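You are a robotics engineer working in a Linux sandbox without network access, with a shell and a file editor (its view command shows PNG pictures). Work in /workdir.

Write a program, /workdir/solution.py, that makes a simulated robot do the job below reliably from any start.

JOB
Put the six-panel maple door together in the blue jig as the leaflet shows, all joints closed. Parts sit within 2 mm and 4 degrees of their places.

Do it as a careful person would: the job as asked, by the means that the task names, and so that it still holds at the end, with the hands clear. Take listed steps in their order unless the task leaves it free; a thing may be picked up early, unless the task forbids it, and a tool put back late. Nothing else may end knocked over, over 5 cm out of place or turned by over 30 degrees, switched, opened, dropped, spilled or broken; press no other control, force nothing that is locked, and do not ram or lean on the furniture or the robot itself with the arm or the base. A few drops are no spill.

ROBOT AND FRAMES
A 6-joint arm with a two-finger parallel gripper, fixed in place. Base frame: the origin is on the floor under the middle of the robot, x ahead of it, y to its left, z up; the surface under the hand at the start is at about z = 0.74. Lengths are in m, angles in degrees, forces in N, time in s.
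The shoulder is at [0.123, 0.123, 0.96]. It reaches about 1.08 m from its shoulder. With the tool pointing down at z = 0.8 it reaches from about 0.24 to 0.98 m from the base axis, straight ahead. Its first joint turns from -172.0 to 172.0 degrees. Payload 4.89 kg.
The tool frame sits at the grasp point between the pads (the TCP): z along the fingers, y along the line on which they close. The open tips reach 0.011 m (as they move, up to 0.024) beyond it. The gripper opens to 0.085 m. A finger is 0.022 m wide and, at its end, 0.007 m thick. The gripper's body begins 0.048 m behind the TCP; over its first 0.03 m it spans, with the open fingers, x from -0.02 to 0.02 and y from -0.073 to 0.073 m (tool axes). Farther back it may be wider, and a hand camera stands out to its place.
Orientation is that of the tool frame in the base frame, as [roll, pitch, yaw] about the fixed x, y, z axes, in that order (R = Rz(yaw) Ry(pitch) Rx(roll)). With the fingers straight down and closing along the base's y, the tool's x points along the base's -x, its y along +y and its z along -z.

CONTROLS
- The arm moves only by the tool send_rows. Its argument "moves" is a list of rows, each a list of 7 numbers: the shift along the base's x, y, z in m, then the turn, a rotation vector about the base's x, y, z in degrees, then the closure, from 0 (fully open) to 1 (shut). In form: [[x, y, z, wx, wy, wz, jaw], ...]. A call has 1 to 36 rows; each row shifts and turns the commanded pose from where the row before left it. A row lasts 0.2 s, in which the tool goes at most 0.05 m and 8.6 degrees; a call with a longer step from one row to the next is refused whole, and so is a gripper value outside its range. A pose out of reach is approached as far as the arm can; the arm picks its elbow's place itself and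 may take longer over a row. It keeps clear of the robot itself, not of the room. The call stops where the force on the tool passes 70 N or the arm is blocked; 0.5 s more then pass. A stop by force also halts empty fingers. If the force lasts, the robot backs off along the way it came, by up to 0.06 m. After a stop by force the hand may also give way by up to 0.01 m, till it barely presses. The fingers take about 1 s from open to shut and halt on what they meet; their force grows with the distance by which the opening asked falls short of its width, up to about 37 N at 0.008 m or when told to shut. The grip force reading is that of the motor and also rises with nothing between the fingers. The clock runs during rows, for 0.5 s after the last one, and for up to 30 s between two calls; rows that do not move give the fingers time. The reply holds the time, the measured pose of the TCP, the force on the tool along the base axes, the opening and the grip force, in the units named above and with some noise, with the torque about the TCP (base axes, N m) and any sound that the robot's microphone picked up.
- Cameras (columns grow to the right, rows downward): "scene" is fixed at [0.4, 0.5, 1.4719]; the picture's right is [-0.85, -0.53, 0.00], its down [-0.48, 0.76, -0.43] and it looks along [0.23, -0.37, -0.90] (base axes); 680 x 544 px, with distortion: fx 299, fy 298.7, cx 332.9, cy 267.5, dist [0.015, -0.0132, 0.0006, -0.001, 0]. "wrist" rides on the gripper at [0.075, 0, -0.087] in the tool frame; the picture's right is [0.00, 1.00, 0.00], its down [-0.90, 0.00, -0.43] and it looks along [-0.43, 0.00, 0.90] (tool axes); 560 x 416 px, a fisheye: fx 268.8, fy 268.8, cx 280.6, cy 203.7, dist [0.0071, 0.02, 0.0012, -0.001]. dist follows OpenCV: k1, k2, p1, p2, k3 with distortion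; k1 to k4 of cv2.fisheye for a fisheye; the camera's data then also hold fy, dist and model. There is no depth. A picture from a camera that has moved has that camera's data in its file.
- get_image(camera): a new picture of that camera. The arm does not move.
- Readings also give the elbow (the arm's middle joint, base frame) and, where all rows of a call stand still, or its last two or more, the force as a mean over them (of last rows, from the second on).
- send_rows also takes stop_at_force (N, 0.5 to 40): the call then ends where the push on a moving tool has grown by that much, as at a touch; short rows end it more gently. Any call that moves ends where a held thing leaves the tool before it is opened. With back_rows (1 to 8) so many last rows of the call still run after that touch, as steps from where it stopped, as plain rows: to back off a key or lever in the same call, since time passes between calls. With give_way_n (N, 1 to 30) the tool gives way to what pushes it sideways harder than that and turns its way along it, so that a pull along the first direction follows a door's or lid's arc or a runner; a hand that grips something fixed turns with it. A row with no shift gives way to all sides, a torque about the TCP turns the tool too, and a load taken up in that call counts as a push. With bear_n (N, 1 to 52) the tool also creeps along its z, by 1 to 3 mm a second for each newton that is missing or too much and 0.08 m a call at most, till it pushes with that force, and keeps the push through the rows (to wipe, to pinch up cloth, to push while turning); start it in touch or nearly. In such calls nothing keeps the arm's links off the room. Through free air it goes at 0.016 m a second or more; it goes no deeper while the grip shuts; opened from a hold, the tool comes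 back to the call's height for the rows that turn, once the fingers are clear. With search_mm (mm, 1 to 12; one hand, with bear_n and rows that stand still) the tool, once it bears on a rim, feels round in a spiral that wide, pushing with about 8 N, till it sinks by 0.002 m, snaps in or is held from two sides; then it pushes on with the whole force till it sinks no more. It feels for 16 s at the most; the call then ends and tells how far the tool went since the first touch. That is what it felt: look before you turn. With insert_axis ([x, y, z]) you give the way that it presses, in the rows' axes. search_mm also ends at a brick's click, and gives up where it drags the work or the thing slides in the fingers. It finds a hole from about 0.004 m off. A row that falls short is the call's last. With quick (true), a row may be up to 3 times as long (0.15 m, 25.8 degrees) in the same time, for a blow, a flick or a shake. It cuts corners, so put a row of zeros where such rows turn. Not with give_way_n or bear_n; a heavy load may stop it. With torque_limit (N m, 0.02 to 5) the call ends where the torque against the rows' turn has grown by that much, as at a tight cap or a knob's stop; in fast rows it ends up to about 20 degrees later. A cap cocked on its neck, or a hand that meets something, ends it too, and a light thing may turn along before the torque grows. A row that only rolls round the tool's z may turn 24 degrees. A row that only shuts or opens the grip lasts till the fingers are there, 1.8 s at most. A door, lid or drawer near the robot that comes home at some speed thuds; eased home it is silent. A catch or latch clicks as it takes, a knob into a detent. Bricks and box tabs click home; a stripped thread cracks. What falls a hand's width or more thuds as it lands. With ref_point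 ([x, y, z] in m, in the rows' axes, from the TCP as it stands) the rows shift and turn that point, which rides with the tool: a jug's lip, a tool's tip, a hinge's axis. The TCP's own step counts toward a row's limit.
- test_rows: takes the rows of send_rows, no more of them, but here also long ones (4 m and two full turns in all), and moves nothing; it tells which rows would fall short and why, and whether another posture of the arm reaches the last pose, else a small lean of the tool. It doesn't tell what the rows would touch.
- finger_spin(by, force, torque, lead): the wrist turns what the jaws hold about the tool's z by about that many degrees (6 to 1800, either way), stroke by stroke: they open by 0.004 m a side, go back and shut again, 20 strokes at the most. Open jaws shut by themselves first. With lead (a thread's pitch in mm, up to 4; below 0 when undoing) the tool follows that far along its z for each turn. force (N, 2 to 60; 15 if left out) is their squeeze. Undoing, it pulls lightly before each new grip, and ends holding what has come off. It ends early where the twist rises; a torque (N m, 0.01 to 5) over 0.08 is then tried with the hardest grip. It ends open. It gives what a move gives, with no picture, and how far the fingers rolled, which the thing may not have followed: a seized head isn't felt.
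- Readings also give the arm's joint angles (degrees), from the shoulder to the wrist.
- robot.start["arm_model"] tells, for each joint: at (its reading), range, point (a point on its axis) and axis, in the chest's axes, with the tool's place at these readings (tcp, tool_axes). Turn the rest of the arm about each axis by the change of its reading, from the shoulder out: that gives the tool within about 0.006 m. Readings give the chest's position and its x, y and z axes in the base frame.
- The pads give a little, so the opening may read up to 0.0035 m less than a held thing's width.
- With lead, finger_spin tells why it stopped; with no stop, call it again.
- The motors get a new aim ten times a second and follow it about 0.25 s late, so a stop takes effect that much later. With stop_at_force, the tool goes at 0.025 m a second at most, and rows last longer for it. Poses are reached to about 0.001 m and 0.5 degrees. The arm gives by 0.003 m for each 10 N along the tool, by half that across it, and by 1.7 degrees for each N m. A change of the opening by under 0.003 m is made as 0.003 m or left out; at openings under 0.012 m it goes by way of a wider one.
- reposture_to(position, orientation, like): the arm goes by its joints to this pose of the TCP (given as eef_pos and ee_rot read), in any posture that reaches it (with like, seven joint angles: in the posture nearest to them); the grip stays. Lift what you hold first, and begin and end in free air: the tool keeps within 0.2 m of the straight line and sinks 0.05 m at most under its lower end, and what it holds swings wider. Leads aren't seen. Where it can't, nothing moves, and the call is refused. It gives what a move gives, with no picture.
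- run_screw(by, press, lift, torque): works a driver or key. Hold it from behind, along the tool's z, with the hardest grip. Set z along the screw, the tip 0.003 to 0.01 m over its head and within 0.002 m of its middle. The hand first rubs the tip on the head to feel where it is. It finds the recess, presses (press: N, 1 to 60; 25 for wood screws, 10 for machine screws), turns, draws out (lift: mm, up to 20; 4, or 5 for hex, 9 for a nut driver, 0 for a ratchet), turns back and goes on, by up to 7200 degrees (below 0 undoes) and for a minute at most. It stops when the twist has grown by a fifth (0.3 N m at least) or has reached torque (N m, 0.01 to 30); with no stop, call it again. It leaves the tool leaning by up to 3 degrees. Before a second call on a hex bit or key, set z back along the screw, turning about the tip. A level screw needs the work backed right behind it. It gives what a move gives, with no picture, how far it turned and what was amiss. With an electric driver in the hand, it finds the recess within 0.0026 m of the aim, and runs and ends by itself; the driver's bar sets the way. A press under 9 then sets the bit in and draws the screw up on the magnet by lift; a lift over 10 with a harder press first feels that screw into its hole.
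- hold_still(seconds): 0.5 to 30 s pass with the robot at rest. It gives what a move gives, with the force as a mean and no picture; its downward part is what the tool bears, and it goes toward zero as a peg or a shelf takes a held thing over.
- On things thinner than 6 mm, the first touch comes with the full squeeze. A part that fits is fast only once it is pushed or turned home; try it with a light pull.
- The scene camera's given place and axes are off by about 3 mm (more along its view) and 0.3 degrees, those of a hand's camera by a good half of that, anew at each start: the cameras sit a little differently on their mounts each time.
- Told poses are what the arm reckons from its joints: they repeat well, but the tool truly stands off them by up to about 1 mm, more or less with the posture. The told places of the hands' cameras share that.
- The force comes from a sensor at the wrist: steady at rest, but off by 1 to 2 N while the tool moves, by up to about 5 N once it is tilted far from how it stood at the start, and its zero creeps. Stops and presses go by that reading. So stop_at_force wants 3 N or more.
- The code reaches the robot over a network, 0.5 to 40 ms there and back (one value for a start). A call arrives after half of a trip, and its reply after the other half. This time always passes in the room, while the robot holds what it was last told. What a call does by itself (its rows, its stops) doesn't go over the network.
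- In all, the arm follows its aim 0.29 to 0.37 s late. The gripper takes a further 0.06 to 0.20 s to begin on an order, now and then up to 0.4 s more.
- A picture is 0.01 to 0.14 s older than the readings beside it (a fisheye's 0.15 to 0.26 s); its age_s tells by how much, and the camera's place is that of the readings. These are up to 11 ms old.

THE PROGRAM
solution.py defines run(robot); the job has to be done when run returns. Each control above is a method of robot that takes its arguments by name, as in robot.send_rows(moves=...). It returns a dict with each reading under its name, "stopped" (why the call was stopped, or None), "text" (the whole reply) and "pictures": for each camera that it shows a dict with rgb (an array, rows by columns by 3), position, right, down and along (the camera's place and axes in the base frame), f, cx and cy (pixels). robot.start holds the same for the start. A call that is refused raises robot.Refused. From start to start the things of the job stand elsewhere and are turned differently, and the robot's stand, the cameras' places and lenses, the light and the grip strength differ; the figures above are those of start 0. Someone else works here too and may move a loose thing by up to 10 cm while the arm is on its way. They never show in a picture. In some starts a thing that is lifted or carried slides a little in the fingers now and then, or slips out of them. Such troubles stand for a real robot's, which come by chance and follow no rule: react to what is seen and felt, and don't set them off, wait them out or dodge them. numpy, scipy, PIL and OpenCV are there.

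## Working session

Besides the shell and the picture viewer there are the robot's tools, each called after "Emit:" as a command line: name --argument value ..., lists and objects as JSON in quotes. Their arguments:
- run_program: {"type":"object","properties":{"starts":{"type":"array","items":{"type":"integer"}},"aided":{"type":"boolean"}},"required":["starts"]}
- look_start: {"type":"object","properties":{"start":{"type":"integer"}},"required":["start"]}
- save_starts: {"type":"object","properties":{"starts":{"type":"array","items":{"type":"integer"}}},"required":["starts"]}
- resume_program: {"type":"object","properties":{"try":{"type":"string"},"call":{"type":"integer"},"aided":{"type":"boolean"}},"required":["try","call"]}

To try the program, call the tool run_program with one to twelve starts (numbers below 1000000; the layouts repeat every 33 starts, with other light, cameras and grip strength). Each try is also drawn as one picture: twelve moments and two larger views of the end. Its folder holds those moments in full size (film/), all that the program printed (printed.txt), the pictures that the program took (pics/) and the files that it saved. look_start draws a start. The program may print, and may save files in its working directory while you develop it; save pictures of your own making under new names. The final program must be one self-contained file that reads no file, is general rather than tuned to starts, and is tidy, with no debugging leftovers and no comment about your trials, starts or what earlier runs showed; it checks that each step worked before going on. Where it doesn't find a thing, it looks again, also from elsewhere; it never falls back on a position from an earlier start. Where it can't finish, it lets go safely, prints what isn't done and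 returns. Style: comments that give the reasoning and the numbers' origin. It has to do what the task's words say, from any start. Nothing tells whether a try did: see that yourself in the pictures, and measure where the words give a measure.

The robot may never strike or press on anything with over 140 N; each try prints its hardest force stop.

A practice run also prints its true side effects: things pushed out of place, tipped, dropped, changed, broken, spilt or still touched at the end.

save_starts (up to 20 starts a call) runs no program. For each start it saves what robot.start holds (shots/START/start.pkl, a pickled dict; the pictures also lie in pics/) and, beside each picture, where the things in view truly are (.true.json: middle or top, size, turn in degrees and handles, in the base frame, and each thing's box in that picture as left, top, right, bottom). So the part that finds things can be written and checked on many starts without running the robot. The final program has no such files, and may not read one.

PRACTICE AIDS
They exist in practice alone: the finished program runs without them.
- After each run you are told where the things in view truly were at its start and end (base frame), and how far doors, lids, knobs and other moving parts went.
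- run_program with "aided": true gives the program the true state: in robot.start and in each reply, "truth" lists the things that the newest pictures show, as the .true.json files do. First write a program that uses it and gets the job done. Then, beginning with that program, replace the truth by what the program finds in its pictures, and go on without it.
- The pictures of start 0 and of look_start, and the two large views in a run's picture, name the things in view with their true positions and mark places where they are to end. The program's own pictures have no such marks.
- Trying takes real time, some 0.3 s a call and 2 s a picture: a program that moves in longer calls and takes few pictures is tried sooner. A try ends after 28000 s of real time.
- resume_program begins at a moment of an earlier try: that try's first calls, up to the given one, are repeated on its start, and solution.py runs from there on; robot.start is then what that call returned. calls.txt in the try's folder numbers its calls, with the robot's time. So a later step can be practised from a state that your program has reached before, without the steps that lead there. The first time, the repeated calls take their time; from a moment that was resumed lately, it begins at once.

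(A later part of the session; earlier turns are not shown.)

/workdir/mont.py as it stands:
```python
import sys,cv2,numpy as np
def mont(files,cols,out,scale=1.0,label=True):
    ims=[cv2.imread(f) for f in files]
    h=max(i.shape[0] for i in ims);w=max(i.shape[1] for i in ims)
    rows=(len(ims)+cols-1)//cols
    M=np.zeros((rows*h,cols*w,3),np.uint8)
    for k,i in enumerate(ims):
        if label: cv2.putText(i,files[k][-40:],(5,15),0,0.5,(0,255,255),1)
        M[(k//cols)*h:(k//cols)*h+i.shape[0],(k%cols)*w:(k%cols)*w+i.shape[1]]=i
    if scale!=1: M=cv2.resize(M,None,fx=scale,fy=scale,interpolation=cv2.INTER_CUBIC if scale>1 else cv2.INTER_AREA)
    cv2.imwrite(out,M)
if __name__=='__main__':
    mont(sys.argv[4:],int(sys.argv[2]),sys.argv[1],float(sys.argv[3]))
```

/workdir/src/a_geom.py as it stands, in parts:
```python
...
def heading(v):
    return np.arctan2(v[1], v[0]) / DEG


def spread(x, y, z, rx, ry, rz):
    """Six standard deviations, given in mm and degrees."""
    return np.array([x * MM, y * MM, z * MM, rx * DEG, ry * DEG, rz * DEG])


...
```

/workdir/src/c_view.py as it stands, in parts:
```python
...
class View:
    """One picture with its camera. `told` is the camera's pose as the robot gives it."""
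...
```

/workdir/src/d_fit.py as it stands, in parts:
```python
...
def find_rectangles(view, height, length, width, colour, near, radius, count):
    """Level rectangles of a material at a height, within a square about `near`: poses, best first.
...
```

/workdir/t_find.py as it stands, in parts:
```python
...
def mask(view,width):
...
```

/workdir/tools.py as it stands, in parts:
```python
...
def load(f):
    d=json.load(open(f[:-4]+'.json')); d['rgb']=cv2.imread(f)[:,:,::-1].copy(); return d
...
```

```bash
cd /workdir; ls; ls src runs; cat src/a_geom.py src/b_shape.py src/c_view.py
```

```text
meas.py
mont.py
pics
runs
shots
solution.py
src
start0
stats.py
t_find.py
tools.py
view
runs:
002_start1
003_start0
004_start0
005_start0
006_start0
007_start1
008_start0
009_start0
009_start1
009_start13
009_start14
009_start17
009_start19
009_start2
009_start3
009_start4
009_start5
009_start8
009_start9

src:
a_geom.py
b_shape.py
c_view.py
d_fit.py
import itertools

import cv2
import numpy as np
from scipy.spatial.transform import Rotation

MM = 0.001
DEG = np.pi / 180
X, Y, Z = np.eye(3)


# ---------------------------------------------------------------- poses (4 x 4 matrices)

def pose(rot=None, at=(0, 0, 0)):
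    T = np.eye(4)
    if rot is not None:
        T[:3, :3] = rot
    T[:3, 3] = at
    return T


def shift(x=0.0, y=0.0, z=0.0):
    return pose(None, (x, y, z))


def turn(axis, degrees):
    return pose(Rotation.from_rotvec(np.asarray(axis) * degrees * DEG).as_matrix())


def motion(v):
    """The pose for six numbers: a shift (m) and a rotation vector (rad)."""
    return pose(Rotation.from_rotvec(v[3:]).as_matrix(), v[:3])


def numbers(T):
    """The inverse of motion()."""
    return np.r_[T[:3, 3], Rotation.from_matrix(T[:3, :3]).as_rotvec()]


def inv(T):
    return pose(T[:3, :3].T, -T[:3, :3].T @ T[:3, 3])


def apply(T, points):
    return np.asarray(points) @ T[:3, :3].T + T[:3, 3]


def unit(v):
    return v / np.maximum(np.linalg.norm(v, axis=-1, keepdims=True), 1e-12)


def heading(v):
    return np.arctan2(v[1], v[0]) / DEG


def spread(x, y, z, rx, ry, rz):
    """Six standard deviations, given in mm and degrees."""
    return np.array([x * MM, y * MM, z * MM, rx * DEG, ry * DEG, rz * DEG])


def span(half, step):
    n = int(round(half / step))
    return np.arange(-n, n + 1) * step


# ---------------------------------------------------------------- shapes

class Shape:
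    """A solid made of boxes (x0, x1, y0, y1, z0, z1, in mm) with points along its outer edges.

    Each point has the direction of its edge and the normals of the two faces that meet there.
    """

    def __init__(self, name, boxes, colour, step=4.0):
        self.name, self.colour = name, colour
        boxes = np.sort(np.array(boxes, float).reshape(-1, 3, 2), axis=2)
        self.boxes = boxes * MM
        self.half = np.abs(self.boxes).max(axis=(0, 2))
        cuts = [np.unique(boxes[:, a]) for a in range(3)]
        full = np.zeros([len(c) + 1 for c in cuts], bool)       # cells, with an empty border
        for box in boxes:
            full[tuple(slice(*(np.searchsorted(cuts[a], box[a]) + 1)) for a in range(3))] = True
        self.edges = []
        for a in range(3):
            b, c = (a + 1) % 3, (a + 2) % 3
            cells = full.transpose(a, b, c)
            for j, k in itertools.product(range(len(cuts[b])), range(len(cuts[c]))):
                four = cells[:, j:j + 2, k:k + 2].reshape(-1, 4)
                corner = np.where(four.sum(1) == 1, four.argmax(1), -1)
                for which, run in itertools.groupby(range(len(corner)), corner.__getitem__):
                    if which >= 0:
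                        run = list(run)
                        ends = np.zeros((2, 3))
                        ends[:, a] = cuts[a][run[0] - 1], cuts[a][run[-1]]
                        ends[:, b], ends[:, c] = cuts[b][j], cuts[c][k]
                        self.edges.append((ends, np.eye(3)[b] * (1 - 2 * (which // 2)),
                                           np.eye(3)[c] * (1 - 2 * (which % 2))))
        rows = []
        for index, (ends, n1, n2) in enumerate(self.edges):
            length = np.linalg.norm(ends[1] - ends[0])
            # Short edges get more than their share: they alone fix a long part lengthwise.
            count = int(max(2, min(length / 2.0, 6), length / step))
            margin = min(1.5, length / 3) / length
            for t in np.linspace(margin, 1 - margin, count):
                rows.append(np.r_[(ends[0] + t * (ends[1] - ends[0])) * MM,
                                  (ends[1] - ends[0]) / length, n1, n2, index])
        rows = np.array(rows)
        self.points, self.along, self.n1, self.n2 = (rows[:, i:i + 3] for i in (0, 3, 6, 9))
        self.edge = rows[:, 12].astype(int)

    def hides(self, T, eye, points):
        """Which of the points (base frame) this solid, standing at T, hides from the eye."""
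        back = inv(T)
        start = apply(back, eye)
        ray = apply(back, points) - start
        ray = np.where(np.abs(ray) < 1e-9, 1e-9, ray)
        t = (self.boxes[None] - start[None, None, :, None]) / ray[:, None, :, None]
        enter, leave = t.min(3).max(2), t.max(3).min(2)
        limit = 1 - 0.3 * MM / np.linalg.norm(ray, axis=1, keepdims=True)
        return ((enter < leave) & (enter < limit) & (leave > 0)).any(1)


def both(*boxes, axis):
    """The boxes and their mirror images along an axis."""
    sign = np.ones(6)
    sign[2 * axis:2 * axis + 2] = -1
    return [np.array(b) * s for b in boxes for s in (np.ones(6), sign)]


# Weights on red, green and blue that make a material stand out from the brown bench and its
# grey highlights.
WOOD = np.array([0.6, 0.7, -0.85], np.float32)
BLUE = np.array([-0.55, 0.25, 0.85], np.float32)

# The parts' sizes, fitted to close pictures from many sides. Every part has its thickness along y.
# Grooves are 6.4 wide and 10 deep, tenons and panels 5.8 thick, so a joint has 0.3 mm of play a side.
STILE = Shape("stile", both((-240, 240, 3.2, 9.5, -22.5, 22.5), axis=1)
              + both((230.3, 240, -3.2, 3.2, -22.5, 22.5), (85.3, 204.7, -3.2, 3.2, -22.5, 12.5), axis=0)
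              + [(-59.7, 59.7, -3.2, 3.2, -22.5, 12.5), (-240, 240, -3.2, 3.2, -22.5, -2.5)], WOOD)
RAIL_BOXES = (both((-22.5, 22.5, 3.2, 9.5, -80, 80), axis=1)
              + both((-12.4, 12.4, -2.9, 2.9, 80, 104), axis=2) + [(-12.5, 12.5, -3.2, 3.2, -80, 80)])
MIDDLE_RAIL = Shape("middle rail", RAIL_BOXES, WOOD)
END_RAIL = Shape("end rail", RAIL_BOXES + [(-22.5, -12.5, -3.2, 3.2, -80, 80)], WOOD)     # groove at +x
MUNTIN = Shape("muntin", both((-49.6, 49.6, 3.2, 9.5, -15, 15), axis=1)
               + [(-49.6, 49.6, -3.2, 3.2, -5, 5), (-59.3, 59.3, -2.9, 2.9, -5, 5)], WOOD)
PANEL = Shape("panel", [(-59.3, 59.3, -2.85, 2.85, -41.7, 41.7)], WOOD)
# The jig's origin is on the bench under its middle: a plate, two pairs of cheeks and two end stops.
JIG = Shape("jig", [(-275, 275, -45, 45, 0, 12)]
            + both(*both((155, 225, 10, 29, 12, 37.3), axis=1), (240.7, 262, -20, 20, 12, 37.3), axis=0), BLUE)


def finger_tip(width):
    """How far the finger tips reach past the TCP: they swing on links 57 mm long."""
    return 0.024 - 0.057 * (1 - np.sqrt(1 - (max(width / 2 - 0.006, 0) / 0.057) ** 2))


def hand_boxes(width):
    """The gripper in the tool frame at an opening, measured in pictures of it."""
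    w, tip = max(width, 0.0) / 2 / MM, finger_tip(width) / MM
    return (both((-11, 11, w, w + 7.5, tip - 38, tip), (-8, 8, w, w + 14, tip - 45, tip - 7),
                 (-19.5, 19.5, min(w, 12), w + 30, tip - 60, tip - 38), axis=1)
            + [(-19.5, 19.5, -64 - w / 4, 64 + w / 4, -105, min(tip - 60, -48)),     # knuckles
               (-38, 38, -38, 38, -200, -105),                                        # body
               (-55, -35, -26, 26, -120, -81),                                        # box on its back
               (35, 70, -6, 6, -130, -98), (64, 99, -13, 13, -119, -86)])             # camera


# ---------------------------------------------------------------- pictures

class View:
    """One picture with its camera. `told` is the camera's pose as the robot gives it."""

    def __init__(self, picture):
        self.rgb = np.asarray(picture["rgb"], np.float32)
        u, _, vt = np.linalg.svd(np.stack([picture[k] for k in ("right", "down", "along")], 1))
        self.told = pose(u @ vt, picture["position"])
        self.T = self.told
        self.f = np.array([picture["f"], picture.get("fy", picture["f"])])
        self.centre = np.array([picture["cx"], picture["cy"]])
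        self.dist = np.asarray(picture["dist"], float)
        self.fisheye = picture["model"] == "fisheye"
        self.smooth = cv2.GaussianBlur(self.rgb, (0, 0), 0.6)
        self.valid = np.ones(self.rgb.shape[:2], np.uint8)
        self.valid[:3] = self.valid[-3:] = self.valid[:, :3] = self.valid[:, -3:] = 0
        if self.fisheye:
            v, u = np.indices(self.valid.shape)
            # The lens's image circle ends about 1.07 focal lengths from the centre.
            self.valid[np.hypot(u - self.centre[0], v - self.centre[1]) > 1.04 * self.f[0]] = 0

    @property
    def eye(self):
        return self.T[:3, 3]

    def project(self, points):
        c = (points - self.eye) @ self.T[:3, :3]
        k = self.dist
        if self.fisheye:
            r = np.maximum(np.hypot(c[..., 0], c[..., 1]), 1e-9)
            t = np.minimum(np.arctan2(r, c[..., 2]), 1.5)
            t2 = t * t
            bent = t * (1 + t2 * (k[0] + t2 * (k[1] + t2 * (k[2] + t2 * k[3]))))
            return c[..., :2] * (bent / r)[..., None] * self.f + self.centre
        x, y = (np.clip(c[..., i] / np.maximum(c[..., 2], 1e-3), -1.7, 1.7) for i in (0, 1))
        r2 = x * x + y * y
        q = 1 + r2 * (k[0] + r2 * (k[1] + r2 * k[4]))
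        return np.stack([x * q + 2 * k[2] * x * y + k[3] * (r2 + 2 * x * x),
                         y * q + 2 * k[3] * x * y + k[2] * (r2 + 2 * y * y)], -1) * self.f + self.centre

    def shows(self, uv):
        return sample(self.valid, uv, cv2.INTER_NEAREST) > 0


def sample(image, uv, mode=cv2.INTER_LINEAR):
    """The image's values at pixel places of any array shape; zero outside."""
    flat = np.asarray(uv, np.float32).reshape(-1, 2)
    padded = np.zeros((len(flat) // 1000 * 1000 + 1000, 2), np.float32)   # remap limits a side's length
    padded[:len(flat)] = flat
    out = cv2.remap(image, padded.reshape(-1, 1000, 2), None, mode)
    return out.reshape((-1,) + image.shape[2:])[:len(flat)].reshape(uv.shape[:-1] + image.shape[2:])
```

```bash
cd /workdir; cat src/d_fit.py; cat t_find.py; cat tools.py; cat solution.py
```

```text
# ---------------------------------------------------------------- fitting shapes to pictures

class Outline:
    """The edge points of a shape that a view should show, and where."""

    def __init__(self, view, shape, T, others=(), sides=False, within=9.0):
        R = T[:3, :3]
        points = apply(T, shape.points)
        to_eye = unit(view.eye - points)
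        n1, n2 = shape.n1 @ R.T, shape.n2 @ R.T
        c1, c2 = (n1 * to_eye).sum(1), (n2 * to_eye).sum(1)
        # The light comes from above: an upward face is brighter than whatever lies past its edge.
        lit1, lit2 = (n1[:, 2] > 0.75) & (c1 > 0.2), (n2[:, 2] > 0.75) & (c2 > 0.2)
        lit = lit1 | lit2
        outward = np.where((lit1 | (~lit & (c1 > c2)))[:, None], n2, n1)
        keep = lit.copy()
        if sides:       # an upright face shows its edge only against the background
            keep |= (np.maximum(c1, c2) > 0.12) & (np.minimum(c1, c2) < 0.03)
        uv = view.project(points)
        keep &= view.shows(uv) & (np.linalg.norm(view.eye - points, axis=1) < within)
        for solid, where in [(shape, T), *others]:
            if keep.any():
                keep[keep] = ~solid.hides(where, view.eye, points[keep])
        self.view, self.colour = view, shape.colour
        self.points, self.uv, self.lit = shape.points[keep], uv[keep], lit[keep]
        self.direction = np.abs(shape.along[keep]).argmax(1)
        self.tangent = unit(view.project(points[keep] + 1e-4 * shape.along[keep] @ R.T) - self.uv)
        self.normal = self.tangent[:, ::-1] * [-1, 1]
        side = ((view.project(points[keep] + 1e-4 * outward[keep]) - self.uv) * self.normal).sum(1)
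        self.normal *= np.where(side < 0, -1, 1)[:, None]

    def contrast(self, step):
        """How much like this outline's edges a colour step from inside to outside is."""
        lit = self.lit.reshape((-1,) + (1,) * (step.ndim - 2))
        return np.where(lit, step @ (self.colour + 0.12), 0.8 * np.linalg.norm(step, axis=-1))

    def measure(self, reach):
        """Looks for each edge up to `reach` pixels to either side. Sets `found` and `offset`."""
        s = span(reach + 1, 0.25)
        grid = (self.uv[:, None, None] + s[:, None, None] * self.normal[:, None, None]
                + np.array([-1.0, 0, 1.0])[:, None] * self.tangent[:, None, None])
        profile = sample(self.view.smooth, grid, cv2.INTER_CUBIC).mean(2)
        slope, s = self.contrast(profile[:, :-4] - profile[:, 4:]), s[2:-2]
        peak = (slope[:, 2:-2] >= slope[:, 1:-3]) & (slope[:, 2:-2] > slope[:, 3:-1])
        k = np.argmax(np.where(peak, slope[:, 2:-2], 0) * np.exp(-0.5 * (s[2:-2] / reach) ** 2), 1) + 2
        rows = np.arange(len(k))
        a, b, c = slope[rows, k - 2], slope[rows, k], slope[rows, k + 2]
        self.found = peak[rows, k - 2] & (b > 3.0)
        self.weight = np.clip(b / 12, 0.1, 1) * self.found
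        self.offset = s[k] + np.clip(0.25 * (a - c) / np.minimum(a - 2 * b + c, -1e-6), -0.5, 0.5)

    def misfit(self, T):
        """Pixels from each measured edge to where the shape at T has it."""
        return ((self.view.project(apply(T, self.points)) - self.uv) * self.normal).sum(1) - self.offset


class Fit:
    """A shape's pose, refined on its edges in some views.

    `prior` holds the six standard deviations of the first guess, in the shape's own axes.
    `support` is the share of expected edges that were seen in place, for the worse edge direction;
    `sigma` is what is left of the prior.
    """

    def __init__(self, views, shape, T, prior, others=(), sides=False, reach=3.0, within=9.0):
        v = np.zeros(6)
        for r in (reach, min(reach, 2.0), 1.25):
            lines = [Outline(view, shape, T @ motion(v), others, sides, within) for view in views]
            lines = [line for line in lines if len(line.uv)]
            if not lines:
                self.T, self.support, self.count, self.sigma = T, 0.0, 0, prior
                return
            for line in lines:
                line.measure(r)
            weight = np.concatenate([line.weight for line in lines])

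            def misfit(v):
                return np.concatenate([line.misfit(T @ motion(v)) for line in lines])
            v, covariance = least_squares(misfit, weight, v, prior, r)
        self.T, self.sigma = T @ motion(v), np.sqrt(np.diag(covariance))
        good = (weight > 0) & (np.abs(misfit(v)) < 0.9)
        direction = np.concatenate([line.direction for line in lines])
        shares = [good[direction == a].mean() for a in range(3) if (direction == a).sum() >= 5]
        self.support, self.count = min(shares, default=0.0), int(good.sum())


def least_squares(misfit, weight, v, prior, reach):
    """Gauss-Newton steps that give little weight to edges far off. Returns v and its covariance."""
    r = misfit(v)
    J = np.stack([(misfit(v + 1e-5 * e) - r) / 1e-5 for e in np.eye(len(v))], 1)
    for scale in (0.7, 0.5, 0.35, 0.3, 0.3):
        # Half a pixel for each point: neighbours' errors aren't independent.
        w = weight / (1 + (r / (scale * reach)) ** 2) ** 2 / 0.5 ** 2
        H = J.T @ (J * w[:, None]) + np.diag(prior ** -2.0)
        step = -np.linalg.solve(H, J.T @ (w * r) + v / prior ** 2)
        v, r = v + step, r + J @ step
    return v, np.linalg.inv(H)


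def best_shift(view, shape, T, ranges, others=(), sides=False):
    """Tries a grid of motions of the shape ({which of the six: values}); returns the best pose."""
    line = Outline(view, shape, T, others, sides)
    if len(line.uv) < 8:
        return T
    grid = np.zeros((int(np.prod([len(r) for r in ranges.values()])), 6))
    grid[:, list(ranges)] = list(itertools.product(*ranges.values()))
    share = 1 / np.sqrt(np.bincount(line.direction, minlength=3)[line.direction])
    scores = []
    for part in np.array_split(grid, len(grid) * len(line.uv) // 200000 + 1):
        moved = np.einsum("mij,nj->nmi", Rotation.from_rotvec(part[:, 3:]).as_matrix(), line.points) + part[:, :3]
        uv = view.project(apply(T, moved))
        out = 1.5 * line.normal[:, None]
        contrast = line.contrast(sample(view.smooth, uv - out) - sample(view.smooth, uv + out))
        scores.append(share @ (np.tanh(contrast / 30) * view.shows(uv)))
    return T @ motion(grid[np.argmax(np.concatenate(scores))])


def find_rectangles(view, height, length, width, colour, near, radius, count):
    """Level rectangles of a material at a height, within a square about `near`: poses, best first.

    The picture is laid flat onto that height. A place scores by the least of the colour steps over
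    the rectangle's four sides, so a piece of something longer or wider doesn't count.
    """
    cell = min(2.0 * MM, width / 3.5)
    axis = span(radius + length / 2 + 0.01, cell)
    gx, gy = np.meshgrid(axis, axis)
    points = np.stack([gx + near[0], gy + near[1], np.full_like(gx, height)], -1)
    uv = view.project(points)
    steep = unit(view.eye - points)[..., 2] > 0.45
    seen = (view.shows(uv) & steep).astype(np.float32)
    flat = np.dstack([sample(view.smooth @ colour, uv) * seen, seen])
    size, middle = len(axis), len(axis) // 2
    a, b = length / 2 / cell, width / 2 / cell
    inside, gap = min(2.0, b), 2.0
    best, best_angle = np.zeros((size, size), np.float32), np.zeros((size, size), np.float32)

    def moved(image, dx, dy):
        return cv2.warpAffine(image, np.float32([[1, 0, -dx], [0, 1, -dy]]), (size, size))
    for angle in np.linspace(0, 180, int(np.pi * a / 2.5) + 1, endpoint=False):
        M = cv2.getRotationMatrix2D((middle, middle), angle, 1)
        level = cv2.warpAffine(flat, M, (size, size))
        steps = []
        for box, ends in (((int(a * 0.8) | 1, 1), [(x * a / 2, y * b, 0, y) for x in (-1, 1) for y in (-1, 1)]),
                          ((1, int(b * 1.4) | 1), [(x * a, 0, x, 0) for x in (-1, 1)])):
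            mean = cv2.blur(level, box)
            mean = np.where(mean[..., 1] > 0.5, mean[..., 0] / np.maximum(mean[..., 1], 0.5), np.nan)
            for x, y, dx, dy in ends:
                steps.append(moved(mean, x - dx * inside, y - dy * inside) - moved(mean, x + dx * gap, y + dy * gap))
        score = np.nan_to_num(np.min(steps, 0) + 0.3 * np.mean(steps, 0), nan=0.0)
        score = cv2.warpAffine(score, M, (size, size), flags=cv2.WARP_INVERSE_MAP | cv2.INTER_NEAREST)
        best_angle[score > best] = angle
        best = np.maximum(best, score)
    best[np.maximum(np.abs(gx), np.abs(gy)) > radius] = 0
    found = []
    while len(found) < count and best.max() > 12:
        j, i = np.unravel_index(best.argmax(), best.shape)
        found.append(shift(*points[j, i]) @ turn(Z, float(best_angle[j, i])))
        found_score.append(best.max())
        best[np.hypot(gx - gx[j, i], gy - gy[j, i]) < max(width, 0.015)] = 0
    return found
found_score=[]
import sys,glob,json,os,time
exec(''.join(open(f'src/{n}.py').read() for n in ('a_geom','b_shape','c_view','d_fit')))
from tools import load
def mask(view,width):
    m=np.zeros(view.valid.shape,np.uint8)
    CAM=pose(np.array([[0,1,0],[-0.9028,0,-0.43],[-0.43,0,0.9028]]).T,(0.075,0,-0.087))
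    T=view.told@inv(CAM)
    for b in hand_boxes(width)[:7]:
        b=np.array(b).reshape(3,2)*MM
        P=np.array(list(itertools.product(*[np.linspace(*r,4) for r in b])))
        cv2.fillConvexPoly(m,cv2.convexHull(view.project(apply(T,P)).astype(np.int32)),1)
    view.valid[cv2.dilate(m,np.ones((13,13)))>0]=0
KINDS=[(STILE,0.045,0.48,0.019,np.eye(4),4),(MIDDLE_RAIL,0.019,0.16,0.045,turn(Z,90)@turn(X,90),6),(MUNTIN,0.03,0.099,0.019,np.eye(4),5),(PANEL,0.0914,0.1186,0.0057,np.eye(4),8),(JIG,0.012,0.55,0.09,np.eye(4),2)]
if __name__=='__main__':
  for s in sys.argv[1:]:
    f=f'shots/{s}/pics/000_scene.true.json'
    TR=json.load(open(f))['things'] if os.path.exists(f) else []
    for k,f in enumerate(sorted(glob.glob(f'runs/009_start{s}/pics/*wrist.png'))[1:]):
        v=View(load(f)); mask(v,0.085); t0=time.time()
        for sh,h,L,W,rest,n in KINDS:
            found_score.clear(); out=[]
            for T,sc in zip(find_rectangles(v,0.74+h,L,W,sh.colour,v.eye[:2]+[0.1,0],0.3,n),found_score):
                T=T@rest; T[2,3]=0.74+h-(abs(rest[2,:3])@sh.half if sh is not JIG else h)
                pr=np.r_[np.where(abs(rest[2,:3])>.5,1.5,6)*MM,np.where(abs(rest[2,:3])>.5,3,0.05)*DEG]
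                fits=[Fit([v],sh,T@F,pr,reach=3) for F in ([np.eye(4),turn(X,180)] if sh is STILE else [np.eye(4)])]
                ft=max(fits,key=lambda f:f.support)
                d=min([np.linalg.norm(ft.T[:3,3]-t['centre']) for t in TR if sh.name.split()[-1] in t['name']],default=9)
                out.append(f"{'*' if d<0.006 else ''}{sc:.0f}/{'|'.join('%.2f'%f.support for f in fits)}"+(f"({ft.T[0,3]:.3f},{ft.T[1,3]:.3f},{heading(ft.T[:3,0]):.1f})" if sh is JIG else ''))
            if out: print(s,k,sh.name,' '.join(out))
        print('   t',round(time.time()-t0,1))
import json,cv2,numpy as np
def load(f):
    d=json.load(open(f[:-4]+'.json')); d['rgb']=cv2.imread(f)[:,:,::-1].copy(); return d
def proj(d,P):
    R=np.stack([d['right'],d['down'],d['along']],1); u,_,v=np.linalg.svd(R); R=u@v
    c=(np.asarray(P)-d['position'])@R
    if d['model']=='fisheye':
        r=np.hypot(c[...,0],c[...,1]); t=np.arctan2(r,c[...,2]); k=d['dist']
        td=t*(1+k[0]*t**2+k[1]*t**4+k[2]*t**6+k[3]*t**8); s=td/np.maximum(r,1e-9)
        return np.stack([d['cx']+d['f']*s*c[...,0],d['cy']+d['fy']*s*c[...,1]],-1)
    x,y=c[...,0]/c[...,2],c[...,1]/c[...,2]; r2=x*x+y*y;k=d['dist']; q=1+k[0]*r2+k[1]*r2**2+k[4]*r2**3
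    return np.stack([d['cx']+d['f']*(x*q+2*k[2]*x*y+k[3]*(r2+2*x*x)),d['cy']+d['fy']*(y*q+k[2]*(r2+2*y*y)+2*k[3]*x*y)],-1)
def ortho(d,c,yaw,L,W,res=0.0001,grid=0.01):
    a=np.radians(yaw); e1=np.array([np.cos(a),np.sin(a),0]); e2=np.array([np.sin(a),-np.cos(a),0])
    u=np.arange(-L/2,L/2,res); v=np.arange(-W/2,W/2,res)
    P=np.array(c)+u[None,:,None]*e1+v[:,None,None]*e2
    m=proj(d,P).astype(np.float32)
    im=cv2.remap(d['rgb'],m[...,0],m[...,1],cv2.INTER_CUBIC)[:,:,::-1].copy()
    if grid:
        for g in np.arange(-np.floor(L/2/grid),L/2/grid):
            x=int(round((g*grid+L/2)/res)); cv2.line(im,(x,0),(x,12),(0,255,0),1); cv2.putText(im,'%d'%round(g*grid*1000),(x+2,22),0,0.4,(0,255,0))
        for g in np.arange(-np.floor(W/2/grid),W/2/grid):
            y=int(round((g*grid+W/2)/res)); cv2.line(im,(0,y),(12,y),(0,255,0),1); cv2.putText(im,'%d'%round(g*grid*1000),(14,y+4),0,0.4,(0,255,0))
    return im
import numpy as np, pickle, os
from scipy.spatial.transform import Rotation as Rot
def RR(r): return Rot.from_euler('xyz',r['ee_rot'],degrees=True).as_matrix()
def down(yaw,tilt=0):
    # camera side points along yaw
    return (Rot.from_euler('z',yaw,degrees=True)*Rot.from_euler('y',-tilt,degrees=True)).as_matrix()@np.diag([1.,-1,-1])
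class A:
    def __init__(s,robot):
        s.r=robot; s.last=robot.start; s.p=np.array(s.last['eef_pos']); s.R=RR(s.last); s.jaw=0; s.n=0
    def move(s,p,R=None,still=3,**k):
        if R is None: R=s.R
        d=np.array(p)-s.p; w=Rot.from_matrix(R@s.R.T).as_rotvec(degrees=True)
        n=int(max(1,np.ceil(np.linalg.norm(d)/0.04),np.ceil(np.linalg.norm(w)/8)))
        rows=[[*(d/n),*(w/n),s.jaw]]*n+[[0,0,0,0,0,0,s.jaw]]*still
        rows=[[float(x) for x in r] for r in rows]
        s.last=s.r.send_rows(moves=rows,**k); s.p=np.array(p,float); s.R=R
        L=s.last
        if 0: print('move',np.round(p,4),'err',np.round((np.array(L['eef_pos'])-p)*1e3,1),np.round(Rot.from_matrix(RR(L)@R.T).as_rotvec(degrees=True),2),L['elbow'],L['joint angles'],L['ft_force'],L['clock'])
    def pic(s,c='wrist'):
        r=s.r.get_image(camera=c)
        return r





def run(robot):
    a=A(robot)
    a.move([a.p[0],a.p[1],1.08])
    for p,t in (([0.62,0.52,1.06],0),([0.67,0.17,1.08],0),([0.64,-0.27,1.08],0),([0.82,-0.27,1.06],-15),([0.84,0.03,1.06],-15)):
        a.move(p,down(180,t)); a.pic()
```

View /workdir/start0/pics/000_scene.png

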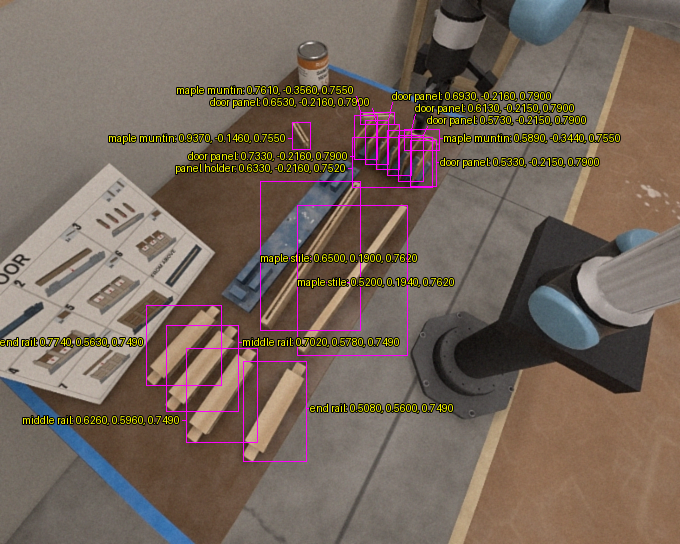

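```bash
cd /workdir; python3 -c "
import json,pickle
t=json.load(open('shots/0/pics/000_scene.true.json'))
print(t.keys())
for x in t['things']: print({k:v for k,v in x.items() if k!='box'})
for k in t:
    if k!='things': print(k,t[k])
s=pickle.load(open('shots/0/start.pkl','rb'))
print(s.keys()); print(s['arm_model'])
"; python3 mont.py view/m0.png 3 0.9 runs/009_start0/pics/00[1-5]_wrist.png; ls runs/009_start0/pics
```

```text
dict_keys(['time_s', 'things'])
{'name': 'maple stile', 'centre': [0.65, 0.19, 0.762], 'size': [0.48, 0.019, 0.045], 'yaw': -87.0, 'tilt': 0, 'foot_top_z': [0.74, 0.785]}
{'name': 'maple stile', 'centre': [0.52, 0.194, 0.762], 'size': [0.48, 0.019, 0.045], 'yaw': -92.0, 'tilt': 180, 'foot_top_z': [0.74, 0.785]}
{'name': 'end rail', 'centre': [0.508, 0.56, 0.749], 'size': [0.045, 0.019, 0.208], 'yaw': 3.0, 'tilt': 90, 'foot_top_z': [0.74, 0.759]}
{'name': 'middle rail', 'centre': [0.626, 0.596, 0.749], 'size': [0.045, 0.019, 0.208], 'yaw': 2.0, 'tilt': 90, 'foot_top_z': [0.74, 0.759]}
{'name': 'middle rail', 'centre': [0.702, 0.578, 0.749], 'size': [0.045, 0.019, 0.208], 'yaw': 0.0, 'tilt': 90, 'foot_top_z': [0.74, 0.759]}
{'name': 'end rail', 'centre': [0.774, 0.563, 0.749], 'size': [0.045, 0.019, 0.208], 'yaw': -2.0, 'tilt': 90, 'foot_top_z': [0.74, 0.759]}
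{'name': 'door panel', 'centre': [0.533, -0.215, 0.79], 'size': [0.119, 0.006, 0.084], 'yaw': -90.0, 'tilt': 0, 'foot_top_z': [0.748, 0.831]}
{'name': 'door panel', 'centre': [0.573, -0.215, 0.79], 'size': [0.119, 0.006, 0.084], 'yaw': -90.0, 'tilt': 0, 'foot_top_z': [0.748, 0.831]}
{'name': 'door panel', 'centre': [0.613, -0.215, 0.79], 'size': [0.119, 0.006, 0.084], 'yaw': -90.0, 'tilt': 0, 'foot_top_z': [0.748, 0.831]}
{'name': 'door panel', 'centre': [0.653, -0.216, 0.79], 'size': [0.119, 0.006, 0.084], 'yaw': -90.0, 'tilt': 0, 'foot_top_z': [0.748, 0.831]}
{'name': 'door panel', 'centre': [0.693, -0.216, 0.79], 'size': [0.119, 0.006, 0.084], 'yaw': -90.0, 'tilt': 0, 'foot_top_z': [0.748, 0.831]}
{'name': 'door panel', 'centre': [0.733, -0.216, 0.79], 'size': [0.119, 0.006, 0.084], 'yaw': -90.0, 'tilt': 0, 'foot_top_z': [0.748, 0.831]}
{'name': 'maple muntin', 'centre': [0.937, -0.146, 0.755], 'size': [0.119, 0.019, 0.03], 'yaw': -32.0, 'tilt': 0, 'foot_top_z': [0.74, 0.77]}
{'name': 'maple muntin', 'centre': [0.589, -0.344, 0.755], 'size': [0.119, 0.019, 0.03], 'yaw': 2.0, 'tilt': 0, 'foot_top_z': [0.74, 0.77]}
{'name': 'maple muntin', 'centre': [0.761, -0.356, 0.755], 'size': [0.119, 0.019, 0.03], 'yaw': 37.0, 'tilt': 0, 'foot_top_z': [0.74, 0.77]}
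{'name': 'panel holder', 'centre': [0.633, -0.216, 0.752], 'size': [0.09, 0.236, 0.024], 'yaw': -90.0, 'tilt': 0, 'foot_top_z': [0.74, 0.764]}
time_s 0.0
dict_keys(['stopped', 'text', 'clock', 'eef_pos', 'ee_rot', 'ft_force', 'torque', 'gripper_width', 'finger_force', 'joint angles', 'elbow', 'chest position', 'chest axes', 'pictures', 'arm_model'])
{'at': [-27.34, -1.44, 0.0, 108.48, 107.06, 90.0, -27.33], 'range': [[-170.0, 170.0], [-95.0, 112.0], [0.0, 0.0], [2.0, 164.0], [-66.0, 273.0], [-170.0, 170.0], [-175.0, 175.0]], 'point': [[0.06, 0.0, 0.0], [0.1234, 0.1226, 0.0], [0.1234, 0.1226, 0.0], [0.0537, 0.0111, 0.4249], [0.3866, -0.161, 0.31], [0.445, -0.0482, 0.31], [0.5338, -0.0941, 0.21]], 'axis': [[0.0, 0.0, 1.0], [0.4592, 0.8883, 0.0], [0.0, 0.0, 0.0], [0.4592, 0.8883, 0.0], [-0.4592, -0.8883, 0.0], [-0.8883, 0.4592, -0.0004], [0.0004, -0.0002, -1.0]], 'slides': [False, False, False, False, False, False, False], 'tcp': [0.5339, -0.0941, 0.068], 'tool_axes': [[-1.0, 0.0001, -0.0004], [0.0001, 1.0, -0.0002], [0.0004, -0.0002, -1.0]]}
000_scene.json
000_scene.png
000_wrist.json
000_wrist.png
004_wrist.json
004_wrist.png
006_wrist.json
006_wrist.png
009_wrist.json
009_wrist.png
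011_wrist.json
011_wrist.png
014_wrist.json
014_wrist.png
```

View /workdir/view/m0.png

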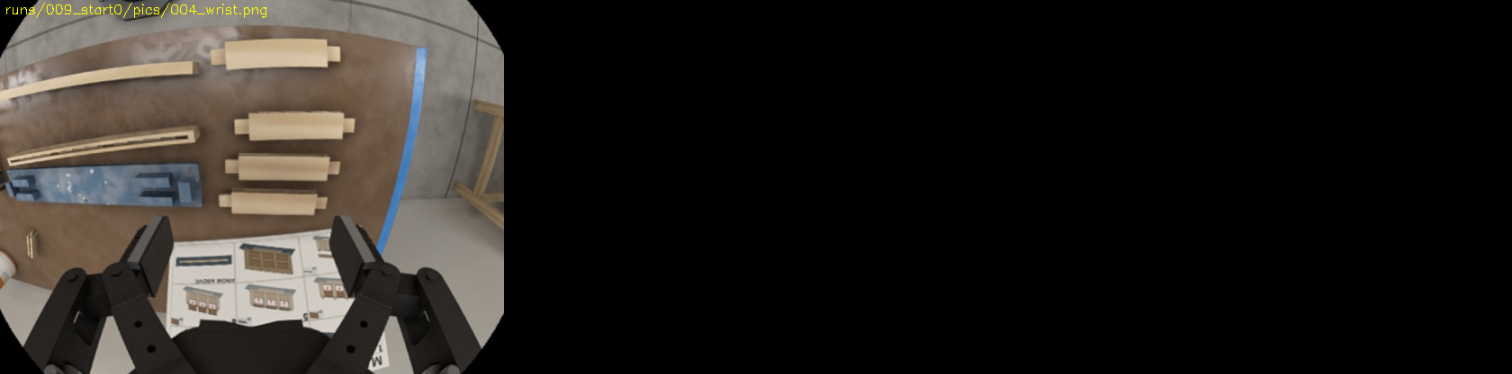

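```bash
cd /workdir; cat > t_jig.py <<'E'
from t_find import *
for s in [0,1,2,3,4,5,8,9,13,14,17,19]:
    fs=sorted(glob.glob(f'runs/009_start{s}/pics/*wrist.png'))[1:]
    v=View(load(fs[1])); mask(v,0.085)
    out=[]
    for T in find_rectangles(v,0.752,0.55,0.09,BLUE,np.array([0.75,0.2]),0.2,1):
        T[2,3]=0.74
        ft=Fit([v],JIG,T,spread(6,6,1.5,.05,.05,3))
        out.append((np.round(ft.T[:3,3],4),round(heading(ft.T[:3,0]),1),round(ft.support,2)))
    print(s,out)
E
python3 t_jig.py; python3 - <<'E'
import json,glob,os
for s in range(20):
    f=f'/workdir/shots/{s}/pics/000_scene.true.json'
    if not os.path.exists(f): continue
    T=json.load(open(f))['things']
    print(s,' '.join(f"{t['name'].split()[-1][:2] if 'rail' not in t['name'] else t['name'][0]+'r'}({t['centre'][0]:.2f},{t['centre'][1]:.2f},{t['yaw']:.0f})" for t in T if 'door panel' not in t['name']))
E
```

```text
0 [(array([0.7387, 0.1473, 0.7377]), np.float64(90.1), np.float64(0.92))]
1 [(array([0.7891, 0.1446, 0.7407]), np.float64(90.1), np.float64(0.95))]
2 [(array([0.786 , 0.2494, 0.7427]), np.float64(90.2), np.float64(1.0))]
3 [(array([0.7881, 0.2486, 0.739 ]), np.float64(90.0), np.float64(1.0))]
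4 [(array([0.6909, 0.1486, 0.7398]), np.float64(90.1), np.float64(0.99))]
5 [(array([0.7913, 0.2499, 0.7371]), np.float64(89.9), np.float64(1.0))]
8 [(array([0.689 , 0.2511, 0.7406]), np.float64(90.1), np.float64(0.99))]
9 [(array([0.6887, 0.1982, 0.7382]), np.float64(90.1), np.float64(1.0))]
13 [(array([0.6896, 0.2502, 0.7398]), np.float64(89.9), np.float64(0.99))]
14 [(array([0.7866, 0.148 , 0.7394]), np.float64(90.0), np.float64(0.98))]
17 [(array([0.7378, 0.1481, 0.7399]), np.float64(90.1), np.float64(0.94))]
19 [(array([0.8373, 0.0997, 0.7396]), np.float64(90.0), np.float64(0.99))]
0 st(0.65,0.19,-87) st(0.52,0.19,-92) er(0.51,0.56,3) mr(0.63,0.60,2) mr(0.70,0.58,0) er(0.77,0.56,-2) mu(0.94,-0.15,-32) mu(0.59,-0.34,2) mu(0.76,-0.36,37) ho(0.63,-0.22,-90)
1 st(0.66,0.14,95) st(0.56,0.14,-88) er(0.58,0.59,-8) mr(0.68,0.59,-2) mr(0.74,0.56,0) er(0.83,0.60,-12) mu(0.98,0.02,66) mu(0.65,-0.38,-124) mu(0.94,-0.28,130) ho(0.67,-0.22,-101)
2 st(0.65,0.19,-91) st(0.56,0.23,-86) er(0.56,0.70,4) mr(0.65,0.65,10) mr(0.75,0.65,5) er(0.85,0.69,-9) mu(0.62,-0.29,59) mu(0.85,-0.25,171) mu(1.07,0.14,150) ho(0.66,-0.13,-98)
3 st(0.67,0.24,-90) st(0.60,0.30,-83) er(0.58,0.70,-11) mr(0.67,0.67,2) mr(0.74,0.69,-4) er(0.84,0.66,14) mu(1.00,0.13,-14) mu(0.58,-0.29,136) mu(0.82,-0.30,49)
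4 st(0.54,0.16,-93) st(0.47,0.15,-87) er(0.47,0.55,7) mr(0.56,0.54,-8) mr(0.64,0.57,1) er(0.72,0.56,8) mu(0.87,-0.15,-121) mu(0.61,-0.40,-165) mu(0.72,-0.44,-72) ho(0.59,-0.23,-105)
5 st(0.66,0.28,90) st(0.59,0.24,-82) er(0.58,0.69,5) mr(0.67,0.65,-7) mr(0.76,0.67,-5) er(0.85,0.69,-5) mu(0.94,0.06,155) mu(0.61,-0.24,-103) mu(0.83,-0.29,134) ho(0.67,-0.11,-87)
6 st(0.58,0.15,79) st(0.45,0.12,-88) er(0.47,0.51,2) mr(0.57,0.53,2) mr(0.64,0.51,2) er(0.72,0.55,-10) mu(0.89,-0.10,75) mu(0.92,-0.23,-179) mu(0.79,-0.43,164)
7 st(0.60,0.18,-86) st(0.52,0.20,-96) er(0.52,0.64,-6) mr(0.62,0.60,-10) mr(0.71,0.60,-4) er(0.79,0.65,3) mu(0.96,0.06,-23) mu(0.84,-0.36,-47) mu(0.94,-0.10,-151)
10 st(0.65,0.23,84) st(0.55,0.21,-96) er(0.53,0.63,-7) mr(0.61,0.68,-6) mr(0.69,0.69,-3) er(0.77,0.71,1) mu(0.97,-0.04,-168) mu(0.58,-0.31,136) mu(0.81,-0.29,31)
11 st(0.68,0.19,-85) st(0.58,0.18,-97) er(0.56,0.62,2) mr(0.68,0.61,-3) mr(0.74,0.60,1) er(0.82,0.60,-2) mu(0.94,-0.15,87) mu(0.71,-0.41,171) mu(0.96,0.12,-83)
12 st(0.62,0.20,-86) st(0.54,0.20,-86) er(0.54,0.60,3) mr(0.61,0.61,-6) mr(0.71,0.60,-12) er(0.81,0.64,-12) mu(0.92,-0.01,164) mu(0.79,-0.30,55) mu(0.66,-0.27,4)
14 st(0.68,0.14,90) st(0.58,0.17,-99) er(0.59,0.58,-3) mr(0.67,0.50,1) mr(0.76,0.58,-1) er(0.86,0.61,-19) mu(0.90,0.10,30) mu(0.73,-0.44,-42) mu(0.97,-0.20,-104) ho(0.68,-0.25,-107)
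15 st(0.62,0.20,-95) st(0.55,0.18,-89) er(0.53,0.61,4) mr(0.62,0.61,-8) mr(0.70,0.62,0) er(0.78,0.63,-8) mu(0.70,-0.33,-128) mu(0.54,-0.35,129) mu(0.86,-0.01,135)
16 st(0.67,0.15,-101) st(0.57,0.18,-88) er(0.56,0.60,4) mr(0.67,0.58,1) mr(0.74,0.57,-2) er(0.84,0.57,9) mu(0.98,-0.18,86) mu(0.68,-0.42,76) mu(0.91,-0.38,-1)
18 st(0.63,0.16,81) st(0.53,0.14,-95) er(0.51,0.59,-5) mr(0.62,0.60,2) mr(0.69,0.55,2) er(0.76,0.57,0) mu(0.57,-0.42,-47) mu(0.74,-0.47,-28) mu(0.72,-0.34,152) ho(0.64,-0.22,-89)
```

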